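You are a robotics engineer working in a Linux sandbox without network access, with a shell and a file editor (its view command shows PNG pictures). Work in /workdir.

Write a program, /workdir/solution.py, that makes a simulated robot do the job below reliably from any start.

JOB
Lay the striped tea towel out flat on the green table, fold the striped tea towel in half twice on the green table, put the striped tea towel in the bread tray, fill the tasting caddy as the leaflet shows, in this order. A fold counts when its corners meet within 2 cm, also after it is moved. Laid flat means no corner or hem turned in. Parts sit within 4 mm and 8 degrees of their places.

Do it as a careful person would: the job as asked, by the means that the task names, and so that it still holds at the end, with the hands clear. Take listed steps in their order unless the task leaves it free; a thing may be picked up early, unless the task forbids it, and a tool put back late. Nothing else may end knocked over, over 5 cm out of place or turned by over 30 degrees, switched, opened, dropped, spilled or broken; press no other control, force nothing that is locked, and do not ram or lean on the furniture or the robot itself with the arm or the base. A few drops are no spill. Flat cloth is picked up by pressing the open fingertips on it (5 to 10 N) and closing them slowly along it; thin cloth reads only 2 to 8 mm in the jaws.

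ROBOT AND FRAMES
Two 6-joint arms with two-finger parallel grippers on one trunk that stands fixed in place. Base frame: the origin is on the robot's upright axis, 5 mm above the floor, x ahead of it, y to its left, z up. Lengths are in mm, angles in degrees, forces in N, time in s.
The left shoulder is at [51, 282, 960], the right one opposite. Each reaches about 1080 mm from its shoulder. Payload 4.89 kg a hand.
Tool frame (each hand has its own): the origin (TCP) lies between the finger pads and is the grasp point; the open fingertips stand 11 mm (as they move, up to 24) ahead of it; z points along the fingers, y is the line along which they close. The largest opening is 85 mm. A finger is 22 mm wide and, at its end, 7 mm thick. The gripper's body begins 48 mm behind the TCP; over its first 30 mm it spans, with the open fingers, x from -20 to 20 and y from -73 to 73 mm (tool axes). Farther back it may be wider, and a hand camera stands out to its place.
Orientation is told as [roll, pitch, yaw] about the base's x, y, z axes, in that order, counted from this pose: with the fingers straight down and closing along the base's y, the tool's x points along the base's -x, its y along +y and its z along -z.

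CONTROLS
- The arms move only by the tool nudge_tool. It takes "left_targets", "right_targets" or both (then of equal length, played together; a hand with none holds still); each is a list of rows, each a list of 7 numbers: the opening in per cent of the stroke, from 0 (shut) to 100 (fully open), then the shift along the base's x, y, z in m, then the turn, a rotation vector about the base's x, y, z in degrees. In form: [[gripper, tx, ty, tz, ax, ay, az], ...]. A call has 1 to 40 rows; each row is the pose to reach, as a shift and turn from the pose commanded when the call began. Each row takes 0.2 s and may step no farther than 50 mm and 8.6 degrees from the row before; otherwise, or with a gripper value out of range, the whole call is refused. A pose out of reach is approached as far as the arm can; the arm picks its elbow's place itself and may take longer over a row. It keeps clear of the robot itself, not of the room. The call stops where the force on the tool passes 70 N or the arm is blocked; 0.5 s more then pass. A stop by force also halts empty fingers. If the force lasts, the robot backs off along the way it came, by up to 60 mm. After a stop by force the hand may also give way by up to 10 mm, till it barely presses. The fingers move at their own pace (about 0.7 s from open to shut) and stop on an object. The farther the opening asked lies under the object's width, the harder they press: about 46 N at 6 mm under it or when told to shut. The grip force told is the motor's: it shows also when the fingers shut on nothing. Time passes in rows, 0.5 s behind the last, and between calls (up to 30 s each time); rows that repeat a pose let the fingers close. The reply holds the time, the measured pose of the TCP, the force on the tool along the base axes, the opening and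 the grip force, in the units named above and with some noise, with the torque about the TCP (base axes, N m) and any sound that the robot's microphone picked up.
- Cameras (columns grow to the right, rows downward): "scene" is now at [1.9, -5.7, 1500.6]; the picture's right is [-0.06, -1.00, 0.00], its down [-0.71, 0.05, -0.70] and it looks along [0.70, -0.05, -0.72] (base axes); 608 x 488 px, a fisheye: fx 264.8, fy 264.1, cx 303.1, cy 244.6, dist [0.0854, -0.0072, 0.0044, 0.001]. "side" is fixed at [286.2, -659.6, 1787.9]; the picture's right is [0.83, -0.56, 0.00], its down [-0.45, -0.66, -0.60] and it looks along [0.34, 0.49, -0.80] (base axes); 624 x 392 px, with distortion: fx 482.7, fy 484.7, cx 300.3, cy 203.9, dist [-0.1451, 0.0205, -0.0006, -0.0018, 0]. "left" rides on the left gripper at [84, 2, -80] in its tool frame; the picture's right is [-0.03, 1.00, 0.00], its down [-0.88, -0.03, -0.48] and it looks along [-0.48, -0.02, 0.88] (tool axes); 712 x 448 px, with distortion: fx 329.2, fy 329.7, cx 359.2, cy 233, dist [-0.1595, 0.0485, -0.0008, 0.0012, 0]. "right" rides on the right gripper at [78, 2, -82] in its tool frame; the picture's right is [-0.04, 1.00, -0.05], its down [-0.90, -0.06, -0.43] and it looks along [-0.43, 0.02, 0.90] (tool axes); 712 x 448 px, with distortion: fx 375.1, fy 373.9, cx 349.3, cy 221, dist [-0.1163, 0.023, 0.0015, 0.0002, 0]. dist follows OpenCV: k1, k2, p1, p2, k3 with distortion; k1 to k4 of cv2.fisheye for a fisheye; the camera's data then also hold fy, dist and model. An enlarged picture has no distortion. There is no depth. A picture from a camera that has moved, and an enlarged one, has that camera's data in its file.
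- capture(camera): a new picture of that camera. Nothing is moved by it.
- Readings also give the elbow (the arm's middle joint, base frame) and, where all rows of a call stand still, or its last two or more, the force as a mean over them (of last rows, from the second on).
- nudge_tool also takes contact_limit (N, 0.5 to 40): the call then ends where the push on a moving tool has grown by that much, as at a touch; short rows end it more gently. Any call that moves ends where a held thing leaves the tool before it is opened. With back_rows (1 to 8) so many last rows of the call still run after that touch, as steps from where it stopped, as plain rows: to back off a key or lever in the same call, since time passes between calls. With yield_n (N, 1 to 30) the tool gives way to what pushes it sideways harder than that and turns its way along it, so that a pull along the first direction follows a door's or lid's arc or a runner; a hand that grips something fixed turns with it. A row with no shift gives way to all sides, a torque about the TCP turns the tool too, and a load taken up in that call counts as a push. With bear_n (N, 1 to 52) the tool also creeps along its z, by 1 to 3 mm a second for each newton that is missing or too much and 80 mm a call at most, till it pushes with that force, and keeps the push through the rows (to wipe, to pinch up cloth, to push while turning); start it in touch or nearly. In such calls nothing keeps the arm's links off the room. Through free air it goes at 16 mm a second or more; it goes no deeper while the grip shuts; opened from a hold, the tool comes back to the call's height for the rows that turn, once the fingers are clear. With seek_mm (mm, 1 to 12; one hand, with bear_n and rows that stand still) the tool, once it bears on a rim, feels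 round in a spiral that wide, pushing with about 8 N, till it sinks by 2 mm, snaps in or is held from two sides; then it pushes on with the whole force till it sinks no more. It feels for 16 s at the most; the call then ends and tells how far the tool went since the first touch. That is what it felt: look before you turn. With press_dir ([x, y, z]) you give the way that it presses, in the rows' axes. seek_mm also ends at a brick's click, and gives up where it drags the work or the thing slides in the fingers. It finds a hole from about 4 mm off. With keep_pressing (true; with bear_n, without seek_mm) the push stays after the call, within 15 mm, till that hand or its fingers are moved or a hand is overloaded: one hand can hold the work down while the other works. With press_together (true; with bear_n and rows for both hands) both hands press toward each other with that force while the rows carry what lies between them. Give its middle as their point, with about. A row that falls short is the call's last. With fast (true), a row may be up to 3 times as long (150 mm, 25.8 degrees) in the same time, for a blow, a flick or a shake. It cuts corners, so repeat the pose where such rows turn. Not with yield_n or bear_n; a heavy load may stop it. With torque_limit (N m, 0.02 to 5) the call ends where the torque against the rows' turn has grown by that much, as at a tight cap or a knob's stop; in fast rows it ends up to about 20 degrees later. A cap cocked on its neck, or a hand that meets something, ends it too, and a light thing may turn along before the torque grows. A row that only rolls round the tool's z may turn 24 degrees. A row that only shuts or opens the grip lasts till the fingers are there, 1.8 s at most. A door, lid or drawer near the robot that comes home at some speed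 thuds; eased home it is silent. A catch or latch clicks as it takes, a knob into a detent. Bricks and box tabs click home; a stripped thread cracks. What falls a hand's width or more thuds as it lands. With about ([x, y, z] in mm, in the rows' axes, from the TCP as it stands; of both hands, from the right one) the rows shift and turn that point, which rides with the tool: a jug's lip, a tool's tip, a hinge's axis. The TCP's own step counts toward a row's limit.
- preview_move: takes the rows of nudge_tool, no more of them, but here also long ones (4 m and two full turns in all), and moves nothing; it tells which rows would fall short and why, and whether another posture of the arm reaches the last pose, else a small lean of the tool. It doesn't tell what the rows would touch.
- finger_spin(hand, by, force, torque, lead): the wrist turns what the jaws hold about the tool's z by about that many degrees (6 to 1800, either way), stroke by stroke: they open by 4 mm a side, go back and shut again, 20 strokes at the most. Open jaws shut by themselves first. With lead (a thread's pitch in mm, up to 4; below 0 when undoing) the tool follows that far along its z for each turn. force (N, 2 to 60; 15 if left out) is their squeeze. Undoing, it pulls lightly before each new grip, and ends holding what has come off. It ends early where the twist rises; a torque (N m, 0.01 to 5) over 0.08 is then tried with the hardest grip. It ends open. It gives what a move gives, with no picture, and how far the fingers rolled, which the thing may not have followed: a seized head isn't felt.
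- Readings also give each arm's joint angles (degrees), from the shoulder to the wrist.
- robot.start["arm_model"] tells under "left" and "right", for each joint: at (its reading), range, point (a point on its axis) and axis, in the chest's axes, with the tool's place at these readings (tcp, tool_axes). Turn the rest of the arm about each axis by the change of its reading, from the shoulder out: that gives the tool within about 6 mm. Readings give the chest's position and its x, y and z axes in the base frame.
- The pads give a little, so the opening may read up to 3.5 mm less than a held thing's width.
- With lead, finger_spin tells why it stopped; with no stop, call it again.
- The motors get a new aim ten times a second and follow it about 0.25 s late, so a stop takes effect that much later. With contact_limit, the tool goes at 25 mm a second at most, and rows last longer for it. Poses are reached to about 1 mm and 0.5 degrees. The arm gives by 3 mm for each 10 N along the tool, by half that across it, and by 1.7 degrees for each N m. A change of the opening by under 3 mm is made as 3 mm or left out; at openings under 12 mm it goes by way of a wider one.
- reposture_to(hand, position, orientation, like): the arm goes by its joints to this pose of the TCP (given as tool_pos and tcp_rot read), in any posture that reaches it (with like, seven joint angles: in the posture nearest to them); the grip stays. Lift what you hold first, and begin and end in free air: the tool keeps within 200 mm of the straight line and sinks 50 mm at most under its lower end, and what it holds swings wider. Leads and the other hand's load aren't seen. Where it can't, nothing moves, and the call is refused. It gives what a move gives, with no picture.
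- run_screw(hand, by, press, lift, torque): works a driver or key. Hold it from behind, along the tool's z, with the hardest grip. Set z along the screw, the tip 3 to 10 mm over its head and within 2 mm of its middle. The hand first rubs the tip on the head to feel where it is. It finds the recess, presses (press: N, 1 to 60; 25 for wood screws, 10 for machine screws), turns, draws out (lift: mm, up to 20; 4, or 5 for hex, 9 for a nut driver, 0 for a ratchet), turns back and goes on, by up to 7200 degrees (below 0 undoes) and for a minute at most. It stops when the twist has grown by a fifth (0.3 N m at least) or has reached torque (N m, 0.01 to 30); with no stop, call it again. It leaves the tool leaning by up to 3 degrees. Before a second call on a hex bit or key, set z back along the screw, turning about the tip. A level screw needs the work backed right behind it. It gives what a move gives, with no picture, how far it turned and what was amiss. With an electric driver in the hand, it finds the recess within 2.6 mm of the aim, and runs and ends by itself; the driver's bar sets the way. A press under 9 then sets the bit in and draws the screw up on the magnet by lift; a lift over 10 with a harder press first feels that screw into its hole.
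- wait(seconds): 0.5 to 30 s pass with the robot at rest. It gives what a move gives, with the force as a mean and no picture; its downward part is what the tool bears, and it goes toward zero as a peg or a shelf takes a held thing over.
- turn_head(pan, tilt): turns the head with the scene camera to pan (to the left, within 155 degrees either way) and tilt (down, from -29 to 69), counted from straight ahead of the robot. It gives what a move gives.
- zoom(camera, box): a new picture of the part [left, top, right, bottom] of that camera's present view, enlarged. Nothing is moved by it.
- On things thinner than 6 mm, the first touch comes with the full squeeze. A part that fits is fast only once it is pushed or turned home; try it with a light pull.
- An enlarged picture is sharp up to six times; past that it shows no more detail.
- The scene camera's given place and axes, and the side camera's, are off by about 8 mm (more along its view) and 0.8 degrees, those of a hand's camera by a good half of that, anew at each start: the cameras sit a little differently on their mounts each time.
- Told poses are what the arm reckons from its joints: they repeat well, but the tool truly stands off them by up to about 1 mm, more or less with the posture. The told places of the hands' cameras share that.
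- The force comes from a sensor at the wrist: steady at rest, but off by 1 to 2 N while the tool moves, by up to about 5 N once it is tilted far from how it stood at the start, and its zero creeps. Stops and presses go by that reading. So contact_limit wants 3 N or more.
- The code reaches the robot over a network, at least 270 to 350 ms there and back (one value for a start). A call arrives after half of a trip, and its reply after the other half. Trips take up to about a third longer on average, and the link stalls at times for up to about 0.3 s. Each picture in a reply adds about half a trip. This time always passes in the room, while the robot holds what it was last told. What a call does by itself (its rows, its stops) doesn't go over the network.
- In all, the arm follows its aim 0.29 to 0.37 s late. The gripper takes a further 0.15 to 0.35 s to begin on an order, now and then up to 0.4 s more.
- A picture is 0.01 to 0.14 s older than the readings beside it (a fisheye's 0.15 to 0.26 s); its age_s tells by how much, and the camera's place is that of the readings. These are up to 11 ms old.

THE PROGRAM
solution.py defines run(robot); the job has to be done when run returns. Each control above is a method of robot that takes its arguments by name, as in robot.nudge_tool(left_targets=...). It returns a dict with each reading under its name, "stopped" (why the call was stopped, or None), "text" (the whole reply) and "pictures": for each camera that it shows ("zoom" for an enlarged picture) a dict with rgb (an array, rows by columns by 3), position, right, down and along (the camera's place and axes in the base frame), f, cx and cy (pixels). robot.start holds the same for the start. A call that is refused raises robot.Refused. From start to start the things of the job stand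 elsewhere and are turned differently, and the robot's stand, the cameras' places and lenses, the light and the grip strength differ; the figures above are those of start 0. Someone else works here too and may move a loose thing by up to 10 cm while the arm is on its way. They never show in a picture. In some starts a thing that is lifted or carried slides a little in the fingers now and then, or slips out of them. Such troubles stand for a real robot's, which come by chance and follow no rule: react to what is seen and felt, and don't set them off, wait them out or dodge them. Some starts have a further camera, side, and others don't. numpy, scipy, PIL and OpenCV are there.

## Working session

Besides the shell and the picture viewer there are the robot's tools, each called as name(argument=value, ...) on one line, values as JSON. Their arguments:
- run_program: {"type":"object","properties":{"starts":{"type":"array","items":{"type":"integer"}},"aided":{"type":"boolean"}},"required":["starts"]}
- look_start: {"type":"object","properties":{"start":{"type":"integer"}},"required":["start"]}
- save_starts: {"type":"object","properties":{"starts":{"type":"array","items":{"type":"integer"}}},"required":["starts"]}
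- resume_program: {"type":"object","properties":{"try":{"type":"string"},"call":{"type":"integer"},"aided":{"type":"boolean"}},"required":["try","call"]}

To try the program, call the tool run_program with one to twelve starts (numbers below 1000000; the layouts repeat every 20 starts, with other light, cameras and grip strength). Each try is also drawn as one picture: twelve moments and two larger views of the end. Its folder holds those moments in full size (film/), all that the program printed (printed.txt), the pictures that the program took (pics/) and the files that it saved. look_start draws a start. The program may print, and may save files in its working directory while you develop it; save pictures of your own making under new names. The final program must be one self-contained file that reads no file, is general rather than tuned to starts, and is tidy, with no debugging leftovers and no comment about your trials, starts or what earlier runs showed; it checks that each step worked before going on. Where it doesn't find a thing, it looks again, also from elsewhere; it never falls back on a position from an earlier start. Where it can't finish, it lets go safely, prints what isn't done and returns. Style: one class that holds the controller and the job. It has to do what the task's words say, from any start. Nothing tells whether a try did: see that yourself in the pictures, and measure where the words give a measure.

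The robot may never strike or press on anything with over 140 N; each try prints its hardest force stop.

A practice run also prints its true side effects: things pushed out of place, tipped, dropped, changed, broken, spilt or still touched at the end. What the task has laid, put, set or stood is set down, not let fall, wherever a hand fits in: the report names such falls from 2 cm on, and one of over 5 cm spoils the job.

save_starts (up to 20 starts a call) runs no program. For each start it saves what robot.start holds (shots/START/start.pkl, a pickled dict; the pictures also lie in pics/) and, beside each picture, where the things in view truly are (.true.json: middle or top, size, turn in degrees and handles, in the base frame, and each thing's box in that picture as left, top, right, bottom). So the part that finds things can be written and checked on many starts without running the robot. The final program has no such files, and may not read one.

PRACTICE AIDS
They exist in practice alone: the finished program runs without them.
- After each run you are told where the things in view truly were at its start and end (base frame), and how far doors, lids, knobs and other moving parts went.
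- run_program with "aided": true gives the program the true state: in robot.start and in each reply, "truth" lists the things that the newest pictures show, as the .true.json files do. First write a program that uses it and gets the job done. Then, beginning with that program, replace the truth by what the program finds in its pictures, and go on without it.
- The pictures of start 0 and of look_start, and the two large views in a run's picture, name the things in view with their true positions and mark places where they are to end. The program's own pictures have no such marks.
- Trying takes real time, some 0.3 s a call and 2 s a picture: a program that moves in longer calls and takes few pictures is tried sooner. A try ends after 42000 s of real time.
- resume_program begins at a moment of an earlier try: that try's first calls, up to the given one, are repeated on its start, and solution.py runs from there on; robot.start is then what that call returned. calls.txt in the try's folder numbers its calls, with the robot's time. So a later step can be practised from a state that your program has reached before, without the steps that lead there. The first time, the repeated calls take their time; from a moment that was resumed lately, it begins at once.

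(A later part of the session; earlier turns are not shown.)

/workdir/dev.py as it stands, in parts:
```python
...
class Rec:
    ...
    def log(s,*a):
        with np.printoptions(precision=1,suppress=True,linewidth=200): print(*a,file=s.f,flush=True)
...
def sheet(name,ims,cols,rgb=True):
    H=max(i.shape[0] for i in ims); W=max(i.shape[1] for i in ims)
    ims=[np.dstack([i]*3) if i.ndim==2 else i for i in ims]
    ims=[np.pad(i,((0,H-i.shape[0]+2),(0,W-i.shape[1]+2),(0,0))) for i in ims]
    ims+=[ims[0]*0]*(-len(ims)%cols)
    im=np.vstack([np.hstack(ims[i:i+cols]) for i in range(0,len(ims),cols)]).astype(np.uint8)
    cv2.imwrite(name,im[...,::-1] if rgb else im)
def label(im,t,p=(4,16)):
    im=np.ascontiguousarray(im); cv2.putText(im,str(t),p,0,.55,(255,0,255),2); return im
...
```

run_program(starts=[61,62,63,64,65,66,67,68,69,70], aided=true)

```text
start 61: the program ran to its end; ended at 1011 s after 379 calls; force stops 0; side effects: none; picture: runs/058_start61/film.png
truly, at the start (base frame, mm): striped tea towel middle [795.0, 90.0, 754.0], its own corners [[873.0, 68.0, 739.0], [786.0, 148.0, 736.0], [741.0, 138.0, 740.0], [785.0, 108.0, 785.0]], 18% lying open; green table top [870.0, 93.0, 735.0], turned -88.0 degrees; bread tray top [904.0, 387.0, 740.0], turned -111.0 degrees; strawberry jam jar middle [646.0, -92.0, 755.0], turned -153.0 degrees; spoon pot middle [935.0, -60.0, 758.0], turned 148.0 degrees; marmalade jar middle [681.0, -211.0, 755.0], turned 159.0 degrees; spoon pot middle [939.0, -231.0, 758.0], turned 178.0 degrees; blueberry jam jar middle [683.0, -288.0, 755.0], turned -174.0 degrees; spoon pot middle [994.0, -288.0, 758.0], turned 165.0 degrees; plain mini bagel middle [660.0, -405.0, 747.0], turned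 -115.0 degrees; tasting caddy middle [818.0, -245.0, 745.0], turned -103.0 degrees
truly, at the end (base frame, mm): striped tea towel middle [860.0, 62.0, 753.0], its own corners [[770.0, 48.0, 736.0], [813.0, 73.0, 756.0], [791.0, 130.0, 738.0], [753.0, 24.0, 736.0]], 21% lying open; green table top [870.0, 93.0, 735.0], turned -88.0 degrees; bread tray top [904.0, 388.0, 740.0], turned -111.0 degrees; strawberry jam jar middle [806.0, -188.0, 767.0], turned -154.0 degrees; spoon pot middle [835.0, -302.0, 769.0], turned 64.0 degrees; marmalade jar middle [794.0, -240.0, 767.0], turned -156.0 degrees; spoon pot middle [858.0, -199.0, 769.0], turned -178.0 degrees; blueberry jam jar middle [783.0, -291.0, 767.0], turned -146.0 degrees; spoon pot middle [846.0, -251.0, 769.0], turned -167.0 degrees; green tea mini bagel middle [657.0, -533.0, 747.0], turned 46.0 degrees; plain mini bagel middle [660.0, -405.0, 747.0], turned -115.0 degrees; collar middle [709.0, -609.0, 743.0], turned -170.0 degrees; folded yellow t-shirt middle [791.0, 668.0, 784.0]; plain mini bagel middle [785.0, -572.0, 747.0], turned 173.0 degrees

start 62: the program ran to its end; ended at 1003 s after 369 calls; force stops 0; side effects: none; picture: runs/058_start62/film.png
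truly, at the start (base frame, mm): striped tea towel middle [704.0, -16.0, 761.0], its own corners [[753.0, 19.0, 742.0], [677.0, 84.0, 742.0], [643.0, 11.0, 742.0], [705.0, -3.0, 809.0]], 19% lying open; green table top [873.0, 50.0, 741.0], turned -91.0 degrees; bread tray top [782.0, 296.0, 746.0], turned -103.0 degrees; strawberry jam jar middle [932.0, -339.0, 764.0], turned -142.0 degrees; spoon pot middle [942.0, -197.0, 766.0], turned 162.0 degrees; marmalade jar middle [613.0, -328.0, 764.0], turned 167.0 degrees; spoon pot middle [966.0, -277.0, 766.0], turned -150.0 degrees; blueberry jam jar middle [671.0, -250.0, 764.0], turned 163.0 degrees; spoon pot middle [670.0, -163.0, 766.0], turned -174.0 degrees; plain mini bagel middle [652.0, -421.0, 753.0], turned -91.0 degrees; cocoa mini bagel middle [767.0, -478.0, 753.0], turned -67.0 degrees; dowel middle [898.0, -483.0, 816.0], turned 175.0 degrees; bread tray middle [782.0, 296.0, 755.0], turned -103.0 degrees; dowel middle [894.0, -528.0, 816.0], turned 175.0 degrees; tasting caddy middle [818.0, -279.0, 753.0], turned -91.0 degrees; green tea mini bagel middle [635.0, -556.0, 753.0], turned 26.0 degrees
truly, at the end (base frame, mm): striped tea towel middle [845.0, 11.0, 757.0], its own corners [[776.0, 95.0, 749.0], [771.0, 25.0, 742.0], [758.0, 30.0, 742.0], [781.0, 92.0, 742.0]], 20% lying open; green table top [873.0, 50.0, 741.0], turned -91.0 degrees; bread tray top [782.0, 296.0, 746.0], turned -103.0 degrees; strawberry jam jar middle [791.0, -219.0, 777.0], turned -112.0 degrees; spoon pot middle [850.0, -279.0, 779.0], turned -153.0 degrees; marmalade jar middle [790.0, -280.0, 777.0], turned -151.0 degrees; spoon pot middle [851.0, -221.0, 779.0], turned -155.0 degrees; blueberry jam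 jar middle [788.0, -339.0, 777.0], turned -167.0 degrees; spoon pot middle [849.0, -340.0, 779.0], turned 123.0 degrees; green tea mini bagel middle [635.0, -556.0, 753.0], turned 26.0 degrees; collar middle [640.0, -644.0, 748.0], turned 142.0 degrees; plain mini bagel middle [652.0, -421.0, 753.0], turned -91.0 degrees; plain mini bagel middle [735.0, -584.0, 753.0], turned -155.0 degrees; collar middle [623.0, -763.0, 748.0], turned -140.0 degrees; cocoa mini bagel middle [767.0, -478.0, 753.0], turned -67.0 degrees

start 63: the program ran to its end; ended at 1368 s after 504 calls; force stops 0; side effects: none; picture: runs/058_start63/film.png
truly, at the start (base frame, mm): striped tea towel middle [761.0, 39.0, 748.0], its own corners [[887.0, 44.0, 743.0], [784.0, 77.0, 732.0], [707.0, 26.0, 732.0], [771.0, 63.0, 767.0]], 20% lying open; green table top [885.0, 50.0, 731.0], turned -90.0 degrees; bread tray top [794.0, 334.0, 736.0], turned -104.0 degrees; strawberry jam jar middle [888.0, -104.0, 753.0], turned -165.0 degrees; spoon pot middle [932.0, -364.0, 756.0], turned -148.0 degrees; marmalade jar middle [966.0, -268.0, 753.0], turned -164.0 degrees; spoon pot middle [704.0, -214.0, 756.0], turned -173.0 degrees; blueberry jam jar middle [731.0, -98.0, 753.0], turned -153.0 degrees; spoon pot middle [631.0, -333.0, 756.0], turned 178.0 degrees; plain mini bagel middle [635.0, -456.0, 744.0], turned -107.0 degrees; tasting caddy middle [821.0, -277.0, 742.0], turned -111.0 degrees
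truly, at the end (base frame, mm): striped tea towel middle [789.0, 340.0, 741.0], its own corners [[703.0, 425.0, 737.0], [703.0, 413.0, 744.0], [704.0, 421.0, 742.0], [703.0, 424.0, 740.0]], 26% lying open; green table top [885.0, 50.0, 731.0], turned -90.0 degrees; bread tray top [794.0, 334.0, 736.0], turned -104.0 degrees; strawberry jam jar middle [818.0, -214.0, 765.0], turned 180.0 degrees; spoon pot middle [870.0, -235.0, 768.0], turned -89.0 degrees; marmalade jar middle [797.0, -267.0, 765.0], turned -101.0 degrees; spoon pot middle [850.0, -288.0, 768.0], turned -150.0 degrees; blueberry jam jar middle [776.0, -320.0, 765.0], turned -161.0 degrees; spoon pot middle [829.0, -342.0, 768.0], turned -154.0 degrees; plain mini bagel middle [635.0, -456.0, 744.0], turned -107.0 degrees; green tea mini bagel middle [664.0, -553.0, 744.0], turned 7.0 degrees; collar middle [694.0, -639.0, 739.0], turned 172.0 degrees; cocoa mini bagel middle [780.0, -477.0, 744.0], turned -48.0 degrees

start 64: the program ran to its end; ended at 1013 s after 408 calls; force stops 0; side effects: none; picture: runs/058_start64/film.png
truly, at the start (base frame, mm): striped tea towel middle [722.0, -36.0, 762.0], its own corners [[790.0, -41.0, 754.0], [773.0, 28.0, 741.0], [632.0, -66.0, 741.0], [697.0, -7.0, 751.0]], 16% lying open; green table top [874.0, -18.0, 740.0], turned -95.0 degrees; bread tray top [799.0, 239.0, 745.0], turned -98.0 degrees; strawberry jam jar middle [664.0, -332.0, 764.0], turned 156.0 degrees; spoon pot middle [827.0, -146.0, 766.0], turned -165.0 degrees; marmalade jar middle [901.0, -408.0, 764.0], turned 133.0 degrees; spoon pot middle [664.0, -422.0, 766.0], turned -173.0 degrees; blueberry jam jar middle [925.0, -321.0, 764.0], turned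 171.0 degrees; spoon pot middle [705.0, -168.0, 766.0], turned 159.0 degrees; plain mini bagel middle [596.0, -492.0, 752.0], turned -137.0 degrees; bread tray middle [799.0, 239.0, 755.0], turned -98.0 degrees; cocoa mini bagel middle [701.0, -536.0, 752.0], turned -83.0 degrees; green tea mini bagel middle [610.0, -613.0, 752.0], turned 61.0 degrees; tasting caddy middle [796.0, -338.0, 752.0], turned -96.0 degrees; plain mini bagel middle [708.0, -634.0, 752.0], turned -176.0 degrees; dowel middle [849.0, -569.0, 814.0], turned -150.0 degrees
truly, at the end (base frame, mm): striped tea towel middle [791.0, 240.0, 752.0], its own corners [[707.0, 327.0, 758.0], [697.0, 304.0, 766.0], [700.0, 309.0, 752.0], [705.0, 324.0, 758.0]], 26% lying open; green table top [874.0, -18.0, 740.0], turned -95.0 degrees; bread tray top [799.0, 239.0, 745.0], turned -98.0 degrees; strawberry jam jar middle [778.0, -278.0, 777.0], turned 158.0 degrees; spoon pot middle [825.0, -406.0, 779.0], turned 124.0 degrees; marmalade jar middle [772.0, -339.0, 777.0], turned -172.0 degrees; spoon pot middle [839.0, -285.0, 779.0], turned -124.0 degrees; blueberry jam jar middle [765.0, -400.0, 777.0], turned -152.0 degrees; spoon pot middle [833.0, -346.0, 779.0], turned 74.0 degrees; plain mini bagel middle [596.0, -492.0, 752.0], turned -137.0 degrees; green tea mini bagel middle [610.0, -613.0, 752.0], turned 61.0 degrees; cocoa mini bagel middle [701.0, -536.0, 752.0], turned -83.0 degrees; collar middle [628.0, -709.0, 749.0], turned -174.0 degrees; plain mini bagel middle [708.0, -634.0, 752.0], turned -176.0 degrees; dowel middle [849.0, -569.0, 814.0], turned -150.0 degrees

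start 65: the program ran to its end; ended at 1394 s after 504 calls; force stops 0; side effects: none; picture: runs/058_start65/film.png
truly, at the start (base frame, mm): striped tea towel middle [730.0, -36.0, 765.0], its own corners [[772.0, -72.0, 808.0], [836.0, -70.0, 744.0], [629.0, -57.0, 744.0], [678.0, -13.0, 765.0]], 19% lying open; green table top [875.0, -6.0, 743.0], turned -94.0 degrees; bread tray top [828.0, 199.0, 748.0], turned -120.0 degrees; strawberry jam jar middle [933.0, -146.0, 763.0], turned -164.0 degrees; spoon pot middle [625.0, -157.0, 765.0], turned 139.0 degrees; marmalade jar middle [657.0, -365.0, 763.0], turned 164.0 degrees; spoon pot middle [907.0, -307.0, 765.0], turned 138.0 degrees; blueberry jam jar middle [680.0, -272.0, 763.0], turned -160.0 degrees; spoon pot middle [917.0, -388.0, 765.0], turned 153.0 degrees; tasting caddy middle [799.0, -334.0, 753.0], turned -77.0 degrees; plain mini bagel middle [625.0, -481.0, 755.0], turned -144.0 degrees; cocoa mini bagel middle [704.0, -509.0, 755.0], turned -69.0 degrees; dowel middle [798.0, -560.0, 818.0], turned -140.0 degrees; green tea mini bagel middle [616.0, -599.0, 755.0], turned 86.0 degrees; dowel middle [828.0, -596.0, 818.0], turned -140.0 degrees; plain mini bagel middle [698.0, -607.0, 755.0], turned 162.0 degrees
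truly, at the end (base frame, mm): striped tea towel middle [841.0, 236.0, 752.0], its own corners [[776.0, 335.0, 756.0], [796.0, 341.0, 756.0], [797.0, 342.0, 759.0], [777.0, 338.0, 754.0]], 26% lying open; green table top [875.0, -6.0, 743.0], turned -94.0 degrees; bread tray top [836.0, 230.0, 748.0], turned -121.0 degrees; strawberry jam jar middle [765.0, -290.0, 774.0], turned -170.0 degrees; spoon pot middle [837.0, -379.0, 776.0], turned 88.0 degrees; marmalade jar middle [776.0, -340.0, 774.0], turned -145.0 degrees; spoon pot middle [815.0, -278.0, 776.0], turned 121.0 degrees; blueberry jam jar middle [787.0, -390.0, 774.0], turned -121.0 degrees; spoon pot middle [825.0, -329.0, 776.0], turned 107.0 degrees; green tea mini bagel middle [616.0, -599.0, 755.0], turned 86.0 degrees; plain mini bagel middle [625.0, -481.0, 755.0], turned -144.0 degrees; collar middle [605.0, -696.0, 751.0], turned 125.0 degrees; cocoa mini bagel middle [704.0, -509.0, 755.0], turned -69.0 degrees; plain mini bagel middle [698.0, -607.0, 755.0], turned 162.0 degrees; dowel middle [798.0, -560.0, 818.0], turned -140.0 degrees; dowel middle [828.0, -596.0, 818.0], turned -140.0 degrees

start 66: the program ran to its end; ended at 795 s after 308 calls; force stops 0; side effects: none; picture: runs/058_start66/film.png
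truly, at the start (base frame, mm): striped tea towel middle [750.0, 72.0, 756.0], its own corners [[868.0, 100.0, 738.0], [740.0, 210.0, 738.0], [691.0, 166.0, 738.0], [790.0, -46.0, 769.0]], 25% lying open; green table top [877.0, 37.0, 737.0], turned -91.0 degrees; bread tray top [743.0, 317.0, 742.0], turned -92.0 degrees; strawberry jam jar middle [649.0, -196.0, 757.0], turned 129.0 degrees; spoon pot middle [911.0, -146.0, 759.0], turned 160.0 degrees; marmalade jar middle [917.0, -308.0, 757.0], turned -177.0 degrees; spoon pot middle [692.0, -153.0, 759.0], turned 175.0 degrees; blueberry jam jar middle [934.0, -251.0, 757.0], turned -136.0 degrees; spoon pot middle [651.0, -343.0, 759.0], turned 157.0 degrees; plain mini bagel middle [662.0, -450.0, 749.0], turned -148.0 degrees; tasting caddy middle [814.0, -287.0, 747.0], turned -89.0 degrees; bread tray middle [743.0, 317.0, 752.0], turned -92.0 degrees; cocoa mini bagel middle [769.0, -478.0, 749.0], turned -100.0 degrees; green tea mini bagel middle [639.0, -570.0, 749.0], turned 22.0 degrees; plain mini bagel middle [755.0, -560.0, 749.0], turned -163.0 degrees; dowel middle [906.0, -509.0, 816.0], turned 178.0 degrees
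truly, at the end (base frame, mm): striped tea towel middle [736.0, 321.0, 747.0], its own corners [[639.0, 395.0, 747.0], [641.0, 395.0, 750.0], [637.0, 391.0, 751.0], [640.0, 388.0, 743.0]], 26% lying open; green table top [877.0, 37.0, 737.0], turned -91.0 degrees; bread tray top [743.0, 317.0, 742.0], turned -92.0 degrees; strawberry jam jar middle [789.0, -235.0, 768.0], turned 123.0 degrees; spoon pot middle [841.0, -234.0, 771.0], turned 158.0 degrees; marmalade jar middle [791.0, -287.0, 768.0], turned -154.0 degrees; spoon pot middle [844.0, -340.0, 771.0], turned 110.0 degrees; blueberry jam jar middle [792.0, -340.0, 768.0], turned -90.0 degrees; spoon pot middle [843.0, -286.0, 771.0], turned 119.0 degrees; green tea mini bagel middle [639.0, -570.0, 749.0], turned 22.0 degrees; plain mini bagel middle [662.0, -450.0, 749.0], turned -148.0 degrees; collar middle [689.0, -682.0, 745.0], turned -172.0 degrees; plain mini bagel middle [755.0, -560.0, 749.0], turned -163.0 degrees; cocoa mini bagel middle [769.0, -478.0, 749.0], turned -100.0 degrees

start 67: the program ran to its end; ended at 2091 s after 776 calls; force stops 0; side effects: none; picture: runs/058_start67/film.png
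truly, at the start (base frame, mm): striped tea towel middle [770.0, -120.0, 747.0], its own corners [[891.0, -66.0, 741.0], [789.0, -95.0, 732.0], [660.0, -137.0, 732.0], [789.0, -89.0, 774.0]], 19% lying open; green table top [901.0, -70.0, 731.0], turned -95.0 degrees; bread tray top [857.0, 142.0, 736.0], turned -86.0 degrees; strawberry jam jar middle [618.0, -327.0, 751.0], turned 173.0 degrees; spoon pot middle [921.0, -249.0, 754.0], turned 158.0 degrees; marmalade jar middle [986.0, -453.0, 751.0], turned 148.0 degrees; spoon pot middle [923.0, -354.0, 754.0], turned 163.0 degrees; blueberry jam jar middle [668.0, -420.0, 751.0], turned 176.0 degrees; spoon pot middle [690.0, -204.0, 754.0], turned 173.0 degrees; plain mini bagel middle [621.0, -528.0, 742.0], turned -133.0 degrees; bread tray middle [857.0, 142.0, 747.0], turned -86.0 degrees; green tea mini bagel middle [628.0, -678.0, 742.0], turned 71.0 degrees; cocoa mini bagel middle [758.0, -581.0, 742.0], turned -60.0 degrees; plain mini bagel middle [744.0, -670.0, 742.0], turned -173.0 degrees; tasting caddy middle [821.0, -390.0, 741.0], turned -66.0 degrees; dowel middle [889.0, -599.0, 808.0], turned -172.0 degrees
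truly, at the end (base frame, mm): striped tea towel middle [844.0, 175.0, 742.0], its own corners [[731.0, 220.0, 746.0], [758.0, 240.0, 753.0], [738.0, 239.0, 737.0], [732.0, 219.0, 747.0]], 26% lying open; green table top [901.0, -70.0, 731.0], turned -95.0 degrees; bread tray top [857.0, 174.0, 736.0], turned -86.0 degrees; strawberry jam jar middle [777.0, -351.0, 763.0], turned 169.0 degrees; spoon pot middle [847.0, -377.0, 765.0], turned 84.0 degrees; marmalade jar middle [799.0, -399.0, 763.0], turned -139.0 degrees; spoon pot middle [825.0, -328.0, 765.0], turned 166.0 degrees; blueberry jam jar middle [821.0, -448.0, 763.0], turned 164.0 degrees; spoon pot middle [869.0, -427.0, 765.0], turned 133.0 degrees; plain mini bagel middle [621.0, -528.0, 742.0], turned -133.0 degrees; green tea mini bagel middle [628.0, -678.0, 742.0], turned 71.0 degrees; cocoa mini bagel middle [758.0, -581.0, 742.0], turned -60.0 degrees; plain mini bagel middle [744.0, -670.0, 742.0], turned -173.0 degrees

start 68: the program ran to its end; ended at 1768 s after 657 calls; force stops 0; side effects: none; picture: runs/058_start68/film.png
truly, at the start (base frame, mm): striped tea towel middle [746.0, 143.0, 756.0], its own corners [[779.0, 180.0, 735.0], [713.0, 240.0, 735.0], [708.0, 189.0, 735.0], [730.0, 151.0, 801.0]], 19% lying open; green table top [865.0, 149.0, 734.0], turned -84.0 degrees; bread tray top [839.0, 434.0, 739.0], turned -80.0 degrees; strawberry jam jar middle [763.0, -53.0, 757.0], turned -166.0 degrees; spoon pot middle [836.0, -3.0, 760.0], turned 158.0 degrees; marmalade jar middle [692.0, -131.0, 757.0], turned -141.0 degrees; spoon pot middle [991.0, -39.0, 760.0], turned -170.0 degrees; blueberry jam jar middle [670.0, -247.0, 757.0],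 turned -155.0 degrees; spoon pot middle [977.0, -155.0, 760.0], turned -150.0 degrees; plain mini bagel middle [710.0, -378.0, 746.0], turned -93.0 degrees; cocoa mini bagel middle [799.0, -381.0, 746.0], turned -64.0 degrees; green tea mini bagel middle [701.0, -490.0, 746.0], turned 94.0 degrees; tasting caddy middle [843.0, -178.0, 746.0], turned -72.0 degrees; plain mini bagel middle [851.0, -450.0, 746.0], turned -169.0 degrees; bread tray middle [839.0, 434.0, 748.0], turned -80.0 degrees; collar middle [708.0, -589.0, 743.0], turned -141.0 degrees
truly, at the end (base frame, mm): striped tea towel middle [825.0, 435.0, 745.0], its own corners [[719.0, 480.0, 749.0], [711.0, 479.0, 745.0], [713.0, 481.0, 741.0], [718.0, 470.0, 748.0]], 25% lying open; green table top [865.0, 149.0, 734.0], turned -84.0 degrees; bread tray top [839.0, 434.0, 739.0], turned -80.0 degrees; strawberry jam jar middle [798.0, -131.0, 770.0], turned -162.0 degrees; spoon pot middle [874.0, -169.0, 773.0], turned 117.0 degrees; marmalade jar middle [817.0, -187.0, 770.0], turned -98.0 degrees; spoon pot middle [892.0, -225.0, 773.0], turned 170.0 degrees; blueberry jam jar middle [835.0, -244.0, 770.0], turned 179.0 degrees; spoon pot middle [855.0, -112.0, 773.0], turned -145.0 degrees; green tea mini bagel middle [701.0, -490.0, 746.0], turned 94.0 degrees; collar middle [708.0, -589.0, 743.0], turned -141.0 degrees; folded yellow t-shirt middle [684.0, 739.0, 783.0]; folded yellow t-shirt middle [688.0, 735.0, 763.0]; plain mini bagel middle [710.0, -378.0, 746.0], turned -93.0 degrees; folded yellow t-shirt middle [687.0, 743.0, 744.0]

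start 69: the program crashed; ended at 381 s after 140 calls; force stops 0; side effects: none; picture: runs/058_start69/film.png
truly, at the start (base frame, mm): striped tea towel middle [781.0, -25.0, 768.0], its own corners [[867.0, -9.0, 746.0], [777.0, 74.0, 745.0], [735.0, -33.0, 745.0], [807.0, -13.0, 806.0]], 19% lying open; green table top [876.0, 36.0, 744.0], turned -90.0 degrees; bread tray top [833.0, 290.0, 749.0], turned -103.0 degrees; strawberry jam jar middle [658.0, -263.0, 766.0], turned -161.0 degrees; spoon pot middle [978.0, -167.0, 769.0], turned -168.0 degrees; marmalade jar middle [693.0, -345.0, 766.0], turned 147.0 degrees; spoon pot middle [980.0, -223.0, 769.0], turned -173.0 degrees; blueberry jam jar middle [749.0, -153.0, 766.0], turned 174.0 degrees; spoon pot middle [926.0, -363.0, 769.0], turned 169.0 degrees; plain mini bagel middle [651.0, -436.0, 756.0], turned -110.0 degrees; bread tray middle [833.0, 290.0, 758.0], turned -103.0 degrees; cocoa mini bagel middle [767.0, -474.0, 756.0], turned -51.0 degrees; green tea mini bagel middle [647.0, -563.0, 756.0], turned 82.0 degrees; tasting caddy middle [832.0, -286.0, 756.0], turned -141.0 degrees; plain mini bagel middle [790.0, -558.0, 756.0], turned -140.0 degrees; dowel middle [904.0, -490.0, 822.0], turned -167.0 degrees
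truly, at the end (base frame, mm): striped tea towel middle [907.0, -33.0, 755.0], its own corners [[929.0, 88.0, 775.0], [934.0, 78.0, 774.0], [708.0, -108.0, 745.0], [803.0, -125.0, 750.0]], 54% lying open; green table top [876.0, 36.0, 744.0], turned -90.0 degrees; bread tray top [835.0, 305.0, 749.0], turned -103.0 degrees; strawberry jam jar middle [658.0, -263.0, 766.0], turned -161.0 degrees; spoon pot middle [609.0, -305.0, 769.0], turned 128.0 degrees; marmalade jar middle [693.0, -345.0, 766.0], turned 147.0 degrees; spoon pot middle [715.0, -245.0, 769.0], turned -170.0 degrees; blueberry jam jar middle [632.0, -367.0, 766.0], turned 158.0 degrees; spoon pot middle [926.0, -363.0, 769.0], turned 169.0 degrees; green tea mini bagel middle [647.0, -563.0, 756.0], turned 82.0 degrees; plain mini bagel middle [651.0, -436.0, 756.0], turned -110.0 degrees; collar middle [658.0, -662.0, 752.0], turned 178.0 degrees; cocoa mini bagel middle [767.0, -474.0, 756.0], turned -51.0 degrees; plain mini bagel middle [790.0, -558.0, 756.0], turned -140.0 degrees; folded yellow t-shirt middle [817.0, 613.0, 793.0]; collar middle [685.0, -763.0, 752.0], turned -163.0 degrees
Traceback (most recent call last):
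  File "solution.py", line 5, in run
    try: j.work()
         ~~~~~~^^
  File "/workdir/core.py", line 1965, in work
    self.stow_towel()
    ~~~~~~~~~~~~~~~^^
  File "/workdir/core.py", line 1941, in stow_towel
    towel = self.lay_flat(folded=attempt > 0)
  File "/workdir/core.py", line 1673, in lay_flat
    self.unfurl(towel)
    ~~~~~~~~~~~^^^^^^^
  File "/workdir/dev.py", line 96, in w
    t=time.process_time(); r=_f(self,*a,**k); self.robot.log('>>',_n,str(short(a))[:420],'=',short(r),f'cpu {time.process_time()-t:.1f}'); return r
                             ~~^^^^^^^^^^^^^
  File "/workdir/core.py", line 1588, in unfurl
    and self.fetch_corner(OTHER[keeper], drawn_on) and (drawn_on or len(self.holders()) == 2)):
        ~~~~~~~~~~~~~~~~~^^^^^^^^^^^^^^^^^^^^^^^^^
  File "/workdir/dev.py", line 96, in w
    t=time.process_time(); r=_f(self,*a,**k); self.robot.log('>>',_n,str(short(a))[:420],'=',short(r),f'cpu {time.process_time()-t:.1f}'); return r
                             ~~^^^^^^^^^^^^^
  File "/workdir/core.py", line 1556, in fetch_corner
    if self.near_hem(towel):
       ~~~~~~~~~~~~~^^^^^^^
  File "/workdir/core.py", line 1500, in near_hem
    outside, inside = (along_line(towel, "mask", left + way * inward, right + way * inward)[1].mean() for way in (-14, 14))
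    ^^^^^^^^^^^^^^^
  File "/workdir/core.py", line 1500, in <genexpr>
    outside, inside = (along_line(towel, "mask", left + way * inward, right + way * inward)[1].mean() for way in (-14, 14))
                       ~~~~~~~~~~^^^^^^^^^^^^^^^^^^^^^^^^^^^^^^^^^^^^^^^^^^^^^^^^^^^^^^^^^^
  File "/workdir/core.py", line 522, in along_line
    return line, cv2.remap(towel[layer].astype(np.float32), np.float32([line - towel["low"]]), None, cv2.INTER_LINEAR)[0]
                 ~~~~~~~~~^^^^^^^^^^^^^^^^^^^^^^^^^^^^^^^^^^^^^^^^^^^^^^^^^^^^^^^^^^^^^^^^^^^^^^^^^^^^^^^^^^^^^^^^^^^^
cv2.error: OpenCV(4.12.0) /io/opencv/modules/imgproc/src/imgwarp.cpp:1713: error: (-215:Assertion failed) dst.cols < SHRT_MAX && dst.rows < SHRT_MAX && src.cols < SHRT_MAX && src.rows < SHRT_MAX in function 'remap'

start 70: the program ran to its end; ended at 832 s after 319 calls; force stops 0; side effects: none; picture: runs/058_start70/film.png
truly, at the start (base frame, mm): striped tea towel middle [790.0, -7.0, 759.0], its own corners [[894.0, -24.0, 739.0], [862.0, -93.0, 739.0], [637.0, -25.0, 739.0], [741.0, 52.0, 760.0]], 21% lying open; green table top [874.0, 30.0, 738.0], turned -93.0 degrees; bread tray top [880.0, 292.0, 743.0], turned -99.0 degrees; strawberry jam jar middle [619.0, -113.0, 759.0], turned 172.0 degrees; spoon pot middle [924.0, -352.0, 761.0], turned 155.0 degrees; marmalade jar middle [664.0, -339.0, 759.0], turned 163.0 degrees; spoon pot middle [911.0, -229.0, 761.0], turned -173.0 degrees; blueberry jam jar middle [938.0, -106.0, 759.0], turned -179.0 degrees; spoon pot middle [622.0, -213.0, 761.0], turned -159.0 degrees; tasting caddy middle [797.0, -301.0, 749.0], turned -80.0 degrees; plain mini bagel middle [662.0, -508.0, 750.0], turned -130.0 degrees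; cocoa mini bagel middle [761.0, -499.0, 750.0], turned -81.0 degrees; dowel middle [867.0, -522.0, 815.0], turned -171.0 degrees; dowel middle [878.0, -571.0, 815.0], turned -171.0 degrees; plain mini bagel middle [748.0, -579.0, 750.0], turned 168.0 degrees; green tea mini bagel middle [626.0, -587.0, 750.0], turned 96.0 degrees
truly, at the end (base frame, mm): striped tea towel middle [883.0, 297.0, 749.0], its own corners [[789.0, 374.0, 744.0], [790.0, 359.0, 757.0], [788.0, 364.0, 747.0], [788.0, 373.0, 746.0]], 24% lying open; green table top [874.0, 30.0, 738.0], turned -93.0 degrees; bread tray top [880.0, 292.0, 743.0], turned -99.0 degrees; strawberry jam jar middle [764.0, -252.0, 770.0], turned 96.0 degrees; spoon pot middle [826.0, -295.0, 773.0], turned 160.0 degrees; marmalade jar middle [773.0, -304.0, 770.0], turned -145.0 degrees; spoon pot middle [816.0, -243.0, 773.0], turned -174.0 degrees; blueberry jam jar middle [783.0, -356.0, 770.0], turned 47.0 degrees; spoon pot middle [835.0, -348.0, 773.0], turned 152.0 degrees; green tea mini bagel middle [626.0, -587.0, 750.0], turned 96.0 degrees; plain mini bagel middle [662.0, -508.0, 750.0], turned -130.0 degrees; collar middle [592.0, -720.0, 746.0], turned 167.0 degrees; plain mini bagel middle [748.0, -579.0, 750.0], turned 168.0 degrees; cocoa mini bagel middle [761.0, -499.0, 750.0], turned -81.0 degrees; collar middle [587.0, -820.0, 746.0], turned 157.0 degrees
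```

```bash
cd /workdir; cat folds.py; python3 folds.py 058; for d in runs/058*; do echo $d $(grep "^#" $d/log.txt | tail -1 | cut -c1-60); done
```

```text
import sys,glob,numpy as np,itertools
for d in sorted(sum((glob.glob('runs/'+a+'*') for a in sys.argv[1:]),[])):
    out=[];tc=None;pin=before=''
    for l in open(d+'/log.txt'):
        if ' TRUE ' in l: C=np.array(eval(l.split('TRUE')[1].split('open')[0])); o=l.split('open')[1].split()[0]
        if l.startswith('TC top'): tc=np.array(eval(l[7:].split(']]')[0]+']]'))
        if l.startswith('DBG pinched'): pin=l[12:].strip(); before=o
        if l.startswith(('DBG folded','DBG tray','END')):
            D=lambda a,b:round(np.linalg.norm(C[a]-C[b]))
            s=f"{l.split()[1]} {before+' '+pin if 'fold' in l else ''} open {o} 03:{D(0,3)} 12:{D(1,2)} 01:{D(0,1)} 23:{D(2,3)} 02:{D(0,2)} 13:{D(1,3)} {l[11:].split(']')[0] if 'fold' in l else ''}"
            if 'fold' in l and D(0,1)<100:
                top=[1,2] if near in(1,2) else [0,3]; s+=f" top-bottom {(2*tc[top].mean(0)-2*tc.mean(0)).round().tolist()}"
            out.append(s)
        if l.startswith('DBG down'): near=tc[:,0].argmin()
    print(d[5:]); print('  '+'\n  '.join(out))
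058_start61
  folded 0.92 [[2.5, 2.0]] open 0.48 03:11 12:9 01:283 23:282 02:290 13:275 [[9.2, 11.0
  folded 0.48 [[2.5, 2.5]] open 0.25 03:12 12:6 01:7 23:14 02:8 13:16 [[7.9, 5.5 top-bottom [2.0, -0.0, 10.0]
  tray  open 0.25 03:9 12:6 01:8 23:16 02:9 13:15 
  done  open 0.25 03:9 12:6 01:8 23:16 02:9 13:15 
058_start62
  folded 0.97 [[2.4, 6.0]] open 0.49 03:6 12:9 01:289 23:289 02:289 13:289 [[5.4, 7.4
  folded 0.5 [[2.8, 2.4]] open 0.26 03:12 12:9 01:19 23:14 02:18 13:10 [[3.8, 6.5 top-bottom [-10.0, 4.0, 8.0]
  tray  open 0.25 03:12 12:6 01:18 23:14 02:19 13:10 
  done  open 0.25 03:12 12:6 01:18 23:14 02:19 13:10 
058_start63
  folded 0.97 [[2.9, 2.4]] open 0.51 03:6 12:6 01:289 23:292 02:295 13:286 [[6.5, 10.3
  folded 0.49 [[2.9, 2.9]] open 0.26 03:5 12:9 01:16 23:3 02:8 13:11 [[7.5, 4.7 top-bottom [-7.0, -4.0, 4.0]
  tray  open 0.26 03:3 12:8 01:14 23:4 02:6 13:12 
  done  open 0.26 03:3 12:8 01:14 23:4 02:6 13:12 
058_start64
  folded 0.98 [[2.8, 7.1]] open 0.51 03:7 12:18 01:289 23:272 02:279 13:281 [[2.4, 9.1
  folded 0.5 [[10.8, 2.8]] open 0.26 03:2 12:20 01:27 23:22 02:24 13:25 [[9.3, 2.3 top-bottom [-22.0, 4.0, 2.0]
  tray  open 0.26 03:4 12:15 01:26 23:17 02:20 13:23 
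  done  open 0.26 03:4 12:15 01:26 23:17 02:20 13:23 
058_start65
  folded 0.96 [[2.1, 2.1]] open 0.5 03:2 12:4 01:286 23:287 02:288 13:285 [[9.0, 4.3
  folded 0.48 [[2.3, 2.3]] open 0.25 03:2 12:1 01:18 23:18 02:18 13:17 [[2.9, 11.7 top-bottom [-12.0, 12.0, -3.0]
  tray  open 0.26 03:4 12:3 01:21 23:21 02:22 13:19 
  done  open 0.26 03:4 12:3 01:21 23:21 02:22 13:19 
058_start66
  folded 0.95 [[2.5, 2.1]] open 0.5 03:14 12:5 01:292 23:281 02:291 13:282 [[8.9, 5.6
  folded 0.49 [[2.5, 2.5]] open 0.25 03:10 12:5 01:4 23:11 02:7 13:13 [[3.8, 5.9 top-bottom [4.0, 2.0, 6.0]
  tray  open 0.26 03:8 12:6 01:4 23:9 02:6 13:10 
  done  open 0.26 03:8 12:6 01:4 23:9 02:6 13:10 
058_start67
  folded 0.93 [[2.4, 1.9]] open 0.5 03:31 12:12 01:284 23:290 02:295 13:278 [[14.6, 14.2
  folded 0.96 [[1.9, 1.9]] open 0.49 03:9 12:30 01:282 23:291 02:282 13:291 [[4.7, 7.9
  folded 0.5 [[2.4, 2.4]] open 0.25 03:4 12:27 01:33 23:21 02:20 13:31 [[7.6, 7.0 top-bottom [-16.0, 17.0, 2.0]
  tray  open 0.26 03:2 12:26 01:34 23:23 02:22 13:34 
  done  open 0.26 03:2 12:26 01:34 23:23 02:22 13:34 
058_start68
  folded 0.92 [[3.2, 2.1]] open 0.49 03:11 12:21 01:278 23:294 02:283 13:289 [[10.4, 12.2
  folded 0.94 [[2.1, 2.1]] open 0.51 03:5 12:20 01:288 23:290 02:293 13:285 [[9.5, 10.9
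  folded 0.48 [[2.5, 2.5]] open 0.25 03:10 12:3 01:11 23:14 02:13 13:12 [[5.5, 9.1 top-bottom [-6.0, -8.0, 4.0]
  tray  open 0.25 03:10 12:5 01:9 23:14 02:10 13:12 
  done  open 0.25 03:10 12:5 01:9 23:14 02:10 13:12 
058_start69
  done  open 0.53 03:246 12:293 01:11 23:98 02:295 13:240 
058_start70
  folded 0.98 [[4.0, 5.1]] open 0.5 03:4 12:6 01:295 23:292 02:295 13:292 [[8.1, 9.5
  folded 0.5 [[2.5, 2.5]] open 0.25 03:4 12:8 01:21 23:10 02:13 13:17 [[8.1, 2.9 top-bottom [-12.0, -1.0, 8.0]
  tray  open 0.24 03:2 12:11 01:20 23:9 02:10 13:18 
  done  open 0.24 03:2 12:11 01:20 23:9 02:10 13:18 
runs/058_start61 #379 nudge_tool t=1011.3 real=2927 L[17] [480.1, 529.7, 1070
runs/058_start62 #369 nudge_tool t=1002.7 real=3154 L[17] [479.6, 529.7, 1069
runs/058_start63 #504 nudge_tool t=1367.9 real=4285 L[14] [480.1, 529.9, 1070
runs/058_start64 #408 nudge_tool t=1013.2 real=2451 L[12] [480.4, 530.0, 1069
runs/058_start65 #504 nudge_tool t=1394.0 real=4280 L[12] [479.8, 529.0, 1069
runs/058_start66 #308 nudge_tool t=795.3 real=1945 L[12] [480.5, 529.4, 1070.
runs/058_start67 #776 nudge_tool t=2090.8 real=5201 L[12] [480.2, 529.4, 1069
runs/058_start68 #657 nudge_tool t=1767.5 real=5721 L[14] [480.1, 529.8, 1069
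runs/058_start69 #140 nudge_tool t=381.2 real=1062 L[22] [479.7, 529.7, 1069.
runs/058_start70 #319 nudge_tool t=832.3 real=2122 L[12] [480.1, 529.7, 1069.
```

```bash
cd /workdir && cat story.py | head -30; for d in runs/058_start6[457]; do echo $d; awk '/>> halve/{f=1} f' $d/log.txt | grep "^TC\|^DBG" | grep -v "DBG caddy\|DBG fill\|DBG touch\|DBG rim\|hem?" | cut -c1-130 | tail -22; done
```

```text
#!/usr/bin/env python3
import sys,glob,re
for d in sorted(glob.glob('runs/'+sys.argv[1]+'*')):
    out=[]
    for l in open(d+'/log.txt'):
        if l.startswith('STATE see'): out.append('['+l.split()[1][3:]+']')
        elif l.startswith('DBG') and l.split()[1] not in sys.argv[2:]:
            if l.split()[1]!='spread?' or float(re.findall(r'-?\d+\.?\d*',l)[0])>330 and float(re.findall(r'-?\d+\.?\d*',l)[2])>230: out.append(l.split()[1]+':'+'/'.join(x if abs(float(x))<10 else str(round(float(x))) for x in re.findall(r'-?\d+\.?\d*',l)[:3 if 'taut' in l else 8]))
        elif l.startswith('>>') and l.split()[1] not in('plan_carry','spot_part','survey','is_spread'):
            r=l.rsplit('= ',1)[1].split()[0]
            if (r!='True' or l.split()[1] in('trail','shift_tray','put_in_tray')) and (l.split()[1],r)!=('shift_tray','False'): out.append(l.split()[1]+{'None':'','True':'','False':'=F'}.get(r,'='+r.split('.')[0]))
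        elif 'TXT' in l and 'TXT stops so far' not in l: out.append(l.split()[0]+' '+l.split('TXT')[1][:70])
        elif 'STOP' in l and 'contact_limit' not in l: out.append(l.split()[0]+' '+l.split('STOP')[1].strip()[:60])
        if l.startswith('#'): last=l.split()[3]
    s=' '.join(out); s=re.sub(r'(\[\d+\] )+(\[\d+\])',r'\2',s)
    print(d[5:],last,s,'\n')
runs/058_start64
TC top [[51, 109, 16], [49, -179, 0], [51, -170, 16], [50, 102, 16]] [0.51, 759.0]
DBG spread? [[206.6, 206.6], [294.4, 297.1], -0.42, 0.46, 1.2]
DBG folded [[2.4, 9.1], 209.35, 288.95]
TC top [[303, 59, 16], [14, 59, 0], [24, 57, 16], [296, 60, 16]] [0.49, 760.0]
DBG ends [[12.7, 59.3, 9.8, -145.2], [307.2, 63.8, 308.8, -142.1]]
TC top [[268, 63, 16], [-17, 66, -8], [-11, 65, 15], [262, 64, 16]] [0.5, 757.0]
DBG ends [[-23.1, 67.0, -27.1, -138.6], [271.4, 67.9, 271.9, -138.2]]
DBG pinched [[10.8, 2.8]]
DBG down [[10.4, 2.8]]
TC top [[281, 64, 13], [257, 69, 26], [258, 67, 6], [279, 65, 14]] [0.26, 767.0]
DBG folded [[9.3, 2.3], 144.48, 209.35]
TC top [[59, 34, 11], [55, 11, 20], [56, 18, 7], [61, 32, 12]] [0.27, 766.0]
DBG ends [[54.0, 37.2, 53.0, -114.2], [264.2, 34.0, 262.7, -116.6]]
TC top [[-23, 38, 5], [-27, 16, 16], [-25, 21, 0], [-22, 36, 5]] [0.26, 764.0]
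DBG ends [[-27.5, 41.9, -28.9, -110.2], [182.8, 40.1, 180.8, -111.2]]
DBG pinched [[4.3]]
DBG taken []
DBG tray [0.51, 0.66, 0.96, 1.0]
runs/058_start65
TC top [[43, -211, 1], [49, 75, 12], [52, 76, 15], [42, -210, 2]] [0.5, 758.0]
DBG spread? [[202.4, 207.2], [294.5, 295.0], 0.64, 0.29, 1.2]
DBG folded [[9.0, 4.3], 201.93, 293.14]
TC top [[14, 29, 1], [302, 33, 12], [302, 29, 15], [16, 30, 2]] [0.5, 758.0]
DBG ends [[11.4, 34.3, 17.3, -178.3], [304.1, 39.8, 314.8, -159.7]]
TC top [[-15, 35, -4], [268, 24, 12], [269, 20, 15], [-14, 36, -2]] [0.48, 758.0]
DBG ends [[-21.3, 42.0, -24.1, -173.8], [271.2, 32.8, 273.9, -166.5]]
DBG pinched [[2.3, 2.3]]
DBG down [[2.3, 2.3]]
TC top [[257, 39, 7], [270, 27, 9], [269, 26, 9], [258, 39, 5]] [0.25, 760.0]
DBG folded [[2.9, 11.7], 146.57, 201.93]
TC top [[58, -6, 7], [70, 8, 8], [72, 7, 9], [58, -4, 5]] [0.26, 759.0]
DBG ends [[56.7, 10.4, 59.1, -138.1], [271.2, 5.3, 261.1, -141.3]]
TC top [[-25, -8, -4], [-16, 7, 0], [-15, 6, 2], [-24, -6, -6]] [0.26, 759.0]
DBG ends [[-28.7, 3.5, -24.8, -141.0], [185.7, 8.9, 177.3, -141.0]]
DBG pinched [[3.7]]
DBG taken []
DBG tray [4.19, 0.64, 0.89, 1.0]
runs/058_start67
DBG corner [4.58, 103.27, 6.0]
DBG spread? [[405.9, 412.5], [289.3, 294.9], 0.88, 0.3, 1.0]
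DBG pinched [[1.9, 1.9]]
DBG up []
TC top [[47, -181, 2], [70, 100, 18], [45, 101, 1], [48, -190, 1]] [0.49, 756.0]
DBG spread? [[205.6, 208.0], [297.1, 293.6], -1.23, 0.49, 1.2]
DBG folded [[4.7, 7.9], 206.23, 292.03]
TC top [[24, 40, 2], [306, 19, 18], [307, 44, 1], [15, 39, 1]] [0.49, 755.0]
DBG ends [[13.3, 44.3, 13.2, -167.2], [309.5, 44.9, 306.9, -159.0]]
TC top [[-10, 52, -1], [268, 27, 18], [271, 52, 1], [-19, 51, -7]] [0.5, 755.0]
DBG ends [[-23.9, 56.1, -25.9, -157.3], [272.4, 54.5, 267.8, -150.4]]
DBG pinched [[2.4, 2.4]]
DBG down [[2.4, 2.4]]
TC top [[267, 58, 9], [281, 29, 16], [284, 51, 1], [267, 56, 12]] [0.25, 760.0]
DBG folded [[7.6, 7.0], 146.02, 206.23]
TC top [[56, -3, 7], [85, 13, 16], [63, 15, 1], [58, -3, 10]] [0.26, 751.0]
DBG ends [[55.0, 19.4, 55.8, -132.5], [268.0, 10.9, 267.1, -136.1]]
TC top [[-28, 4, 0], [0, 23, 15], [-19, 23, -7], [-26, 5, 3]] [0.26, 750.0]
DBG ends [[-30.1, 26.8, -27.6, -123.5], [183.0, 23.9, 183.8, -124.2]]
DBG pinched [[3.1]]
DBG taken []
DBG tray [3.9, 0.72, 0.89, 1.0]
```

```bash
cd /workdir && cat > f2.py <<'EOF'
import sys,glob,numpy as np
np.set_printoptions(precision=0,suppress=True)
for d in sorted(sum((glob.glob('runs/'+a+'*') for a in sys.argv[1:]),[])):
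    st=0
    for l in open(d+'/log.txt'):
        if l.startswith('TC top'):
            tc=np.array(eval(l[7:].split(']]')[0]+']]'),float)
            if st:
                top=[1,2] if b[:,0].argmin() in(1,2) else [0,3]; bot=[k for k in range(4) if k not in top]
                print(d[5:],'near est-true',E[0][:2]-b[top,:2].mean(0),'z',b[top,2],'far est-true',E[1][:2]-b[bot,:2].mean(0),'z',b[bot,2],'| bottom moved',(tc-b)[bot,:2].mean(0),'top-far est',tc[top,:2].mean(0)-E[1][:2],'z',tc[top,2],'top-bot',(tc[top].mean(0)-tc[bot].mean(0))[:2],'L/R aside',E[1][1::2]-E[0][1::2],'top moved',round((tc-b)[top,1].mean()),g); st=0
        if l.startswith('DBG ends'): E=np.array(eval(l[9:])); b=tc
        if l.startswith('DBG down'): st=1; g=l[9:].strip()
EOF
python3 f2.py 052 053 054 055 056 057 058
```

```text
053_start53 near est-true [1. 7.] z [ 2. -2.] far est-true [2. 2.] z [3. 1.] | bottom moved [1. 2.] top-far est [10. -7.] z [2. 7.] top-bot [10. -8.] L/R aside [-4.  1.] top moved -4 []
054_start53 near est-true [0. 7.] z [ -5. -10.] far est-true [2. 2.] z [3. 1.] | bottom moved [-2.  2.] top-far est [ 2. -4.] z [3. 8.] top-bot [ 7. -4.] L/R aside [-7. -2.] top moved -4 [[2.3, 2.3]]
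055_start55 near est-true [1. 5.] z [-12. -15.] far est-true [0. 4.] z [7. 1.] | bottom moved [ 4. -1.] top-far est [ 0. -9.] z [12. 15.] top-bot [-4. -4.] L/R aside [-9. -7.] top moved -12 [[2.3, 2.3]]
055_start56 near est-true [2. 1.] z [-12. -21.] far est-true [ 4. -1.] z [11.  2.] | bottom moved [10. -4.] top-far est [ 6. -0.] z [11. 14.] top-bot [0. 2.] L/R aside [-5.  5.] top moved -4 [[2.3, 1.9]]
055_start57 near est-true [-18.  18.] z [-15. -38.] far est-true [9. 0.] z [0. 0.] | bottom moved [-2.  9.] top-far est [-10. -14.] z [12. 16.] top-bot [  1. -23.] L/R aside [-5. -7.] top moved -2 [[2.0, 2.4]]
055_start60 near est-true [-3.  6.] z [ -5. -10.] far est-true [2. 2.] z [3. 1.] | bottom moved [0. 4.] top-far est [-1. -8.] z [11. 13.] top-bot [  0. -10.] L/R aside [-5. -7.] top moved -7 [[2.4, 2.4]]
056_start53 near est-true [-8.  6.] z [ 3. -2.] far est-true [2. 2.] z [3. 2.] | bottom moved [0. 0.] top-far est [-10.   1.] z [4. 8.] top-bot [-10.   3.] L/R aside [-3.  4.] top moved 4 [[2.3, 2.3]]
057_start53 near est-true [-8.  5.] z [ 3. -2.] far est-true [2. 2.] z [3. 2.] | bottom moved [0. 1.] top-far est [-7.  2.] z [3. 9.] top-bot [-6.  4.] L/R aside [-3.  4.] top moved 4 [[2.3, 2.3]]
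058_start61 near est-true [-3.  3.] z [ 0. -5.] far est-true [7. 1.] z [9. 2.] | bottom moved [3. 1.] top-far est [-2. -0.] z [16. 16.] top-bot [ 2. -0.] L/R aside [ 1. -3.] top moved 4 [[2.5, 2.5]]
058_start62 near est-true [-9.  5.] z [-3.  7.] far est-true [-2.  4.] z [5. 7.] | bottom moved [2. 2.] top-far est [-7.  2.] z [19.  9.] top-bot [-10.   4.] L/R aside [-2.  6.] top moved 5 [[2.4, 2.4]]
058_start63 near est-true [-10.  11.] z [-5. -5.] far est-true [4. 2.] z [1. 5.] | bottom moved [4. 2.] top-far est [-7. -4.] z [8. 5.] top-bot [-7. -4.] L/R aside [-9.  1.] top moved -2 [[2.9, 2.9]]
058_start64 near est-true [-9.  2.] z [-8. 15.] far est-true [6. 4.] z [16. 16.] | bottom moved [15.  1.] top-far est [-14.   0.] z [26.  6.] top-bot [-22.   4.] L/R aside [1. 0.] top moved 2 [[10.4, 2.8]]
058_start65 near est-true [-7.  6.] z [-4. -2.] far est-true [ 3. 11.] z [12. 15.] | bottom moved [1. 4.] top-far est [-14.   6.] z [7. 5.] top-bot [-12.  12.] L/R aside [-9.  7.] top moved 4 [[2.3, 2.3]]
058_start66 near est-true [-4.  0.] z [-1. -2.] far est-true [ 6. -1.] z [10.  1.] | bottom moved [0. 1.] top-far est [-2.  4.] z [8. 9.] top-bot [4. 2.] L/R aside [-1.  0.] top moved 3 [[2.5, 2.5]]
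058_start67 near est-true [-9.  5.] z [-1. -7.] far est-true [ 3. 15.] z [18.  1.] | bottom moved [13.  0.] top-far est [-5.  2.] z [ 9. 12.] top-bot [-16.  17.] L/R aside [-2.  7.] top moved 6 [[2.4, 2.4]]
058_start68 near est-true [-5. 12.] z [-5. -5.] far est-true [3. 2.] z [21.  4.] | bottom moved [2. 6.] top-far est [-7. -5.] z [11. 10.] top-bot [-6. -8.] L/R aside [-6.  3.] top moved 1 [[2.5, 2.5]]
058_start70 near est-true [-8. 13.] z [-10.   2.] far est-true [3. 1.] z [1. 3.] | bottom moved [1. 1.] top-far est [-15.  -1.] z [14.  7.] top-bot [-12.  -1.] L/R aside [-8.  7.] top moved 3 [[2.5, 2.5]]
```

```bash
cd /workdir && cat > fimg.py <<'EOF'
import sys,glob,cv2,numpy as np
from dev import sheet,label
ims=[]
for d in sorted(sum((glob.glob('runs/'+a+'*') for a in sys.argv[1:]),[])):
    L=open(d+'/log.txt').read().split('\n'); sees=[]; pick=[]
    for l in L:
        if l.startswith('STATE see'): sees.append(l.split()[1])
        if l.startswith('>> halve'): pick=[sees[-1]]
        if l.startswith('DBG folded'): pick.append(sees[-1])
        if l.startswith('DBG down'): pick.append(sees[-1])
    if len(pick)==4:
        for p in pick: ims.append(label(cv2.imread(glob.glob(f'{d}/{p}_*.png')[0])[40:400,:480],d[5:]+' '+p))
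sheet('v/a.png',ims,4,False)
EOF
python3 fimg.py 058_start6[2457] 058_start70
```

```text
(no output)
```

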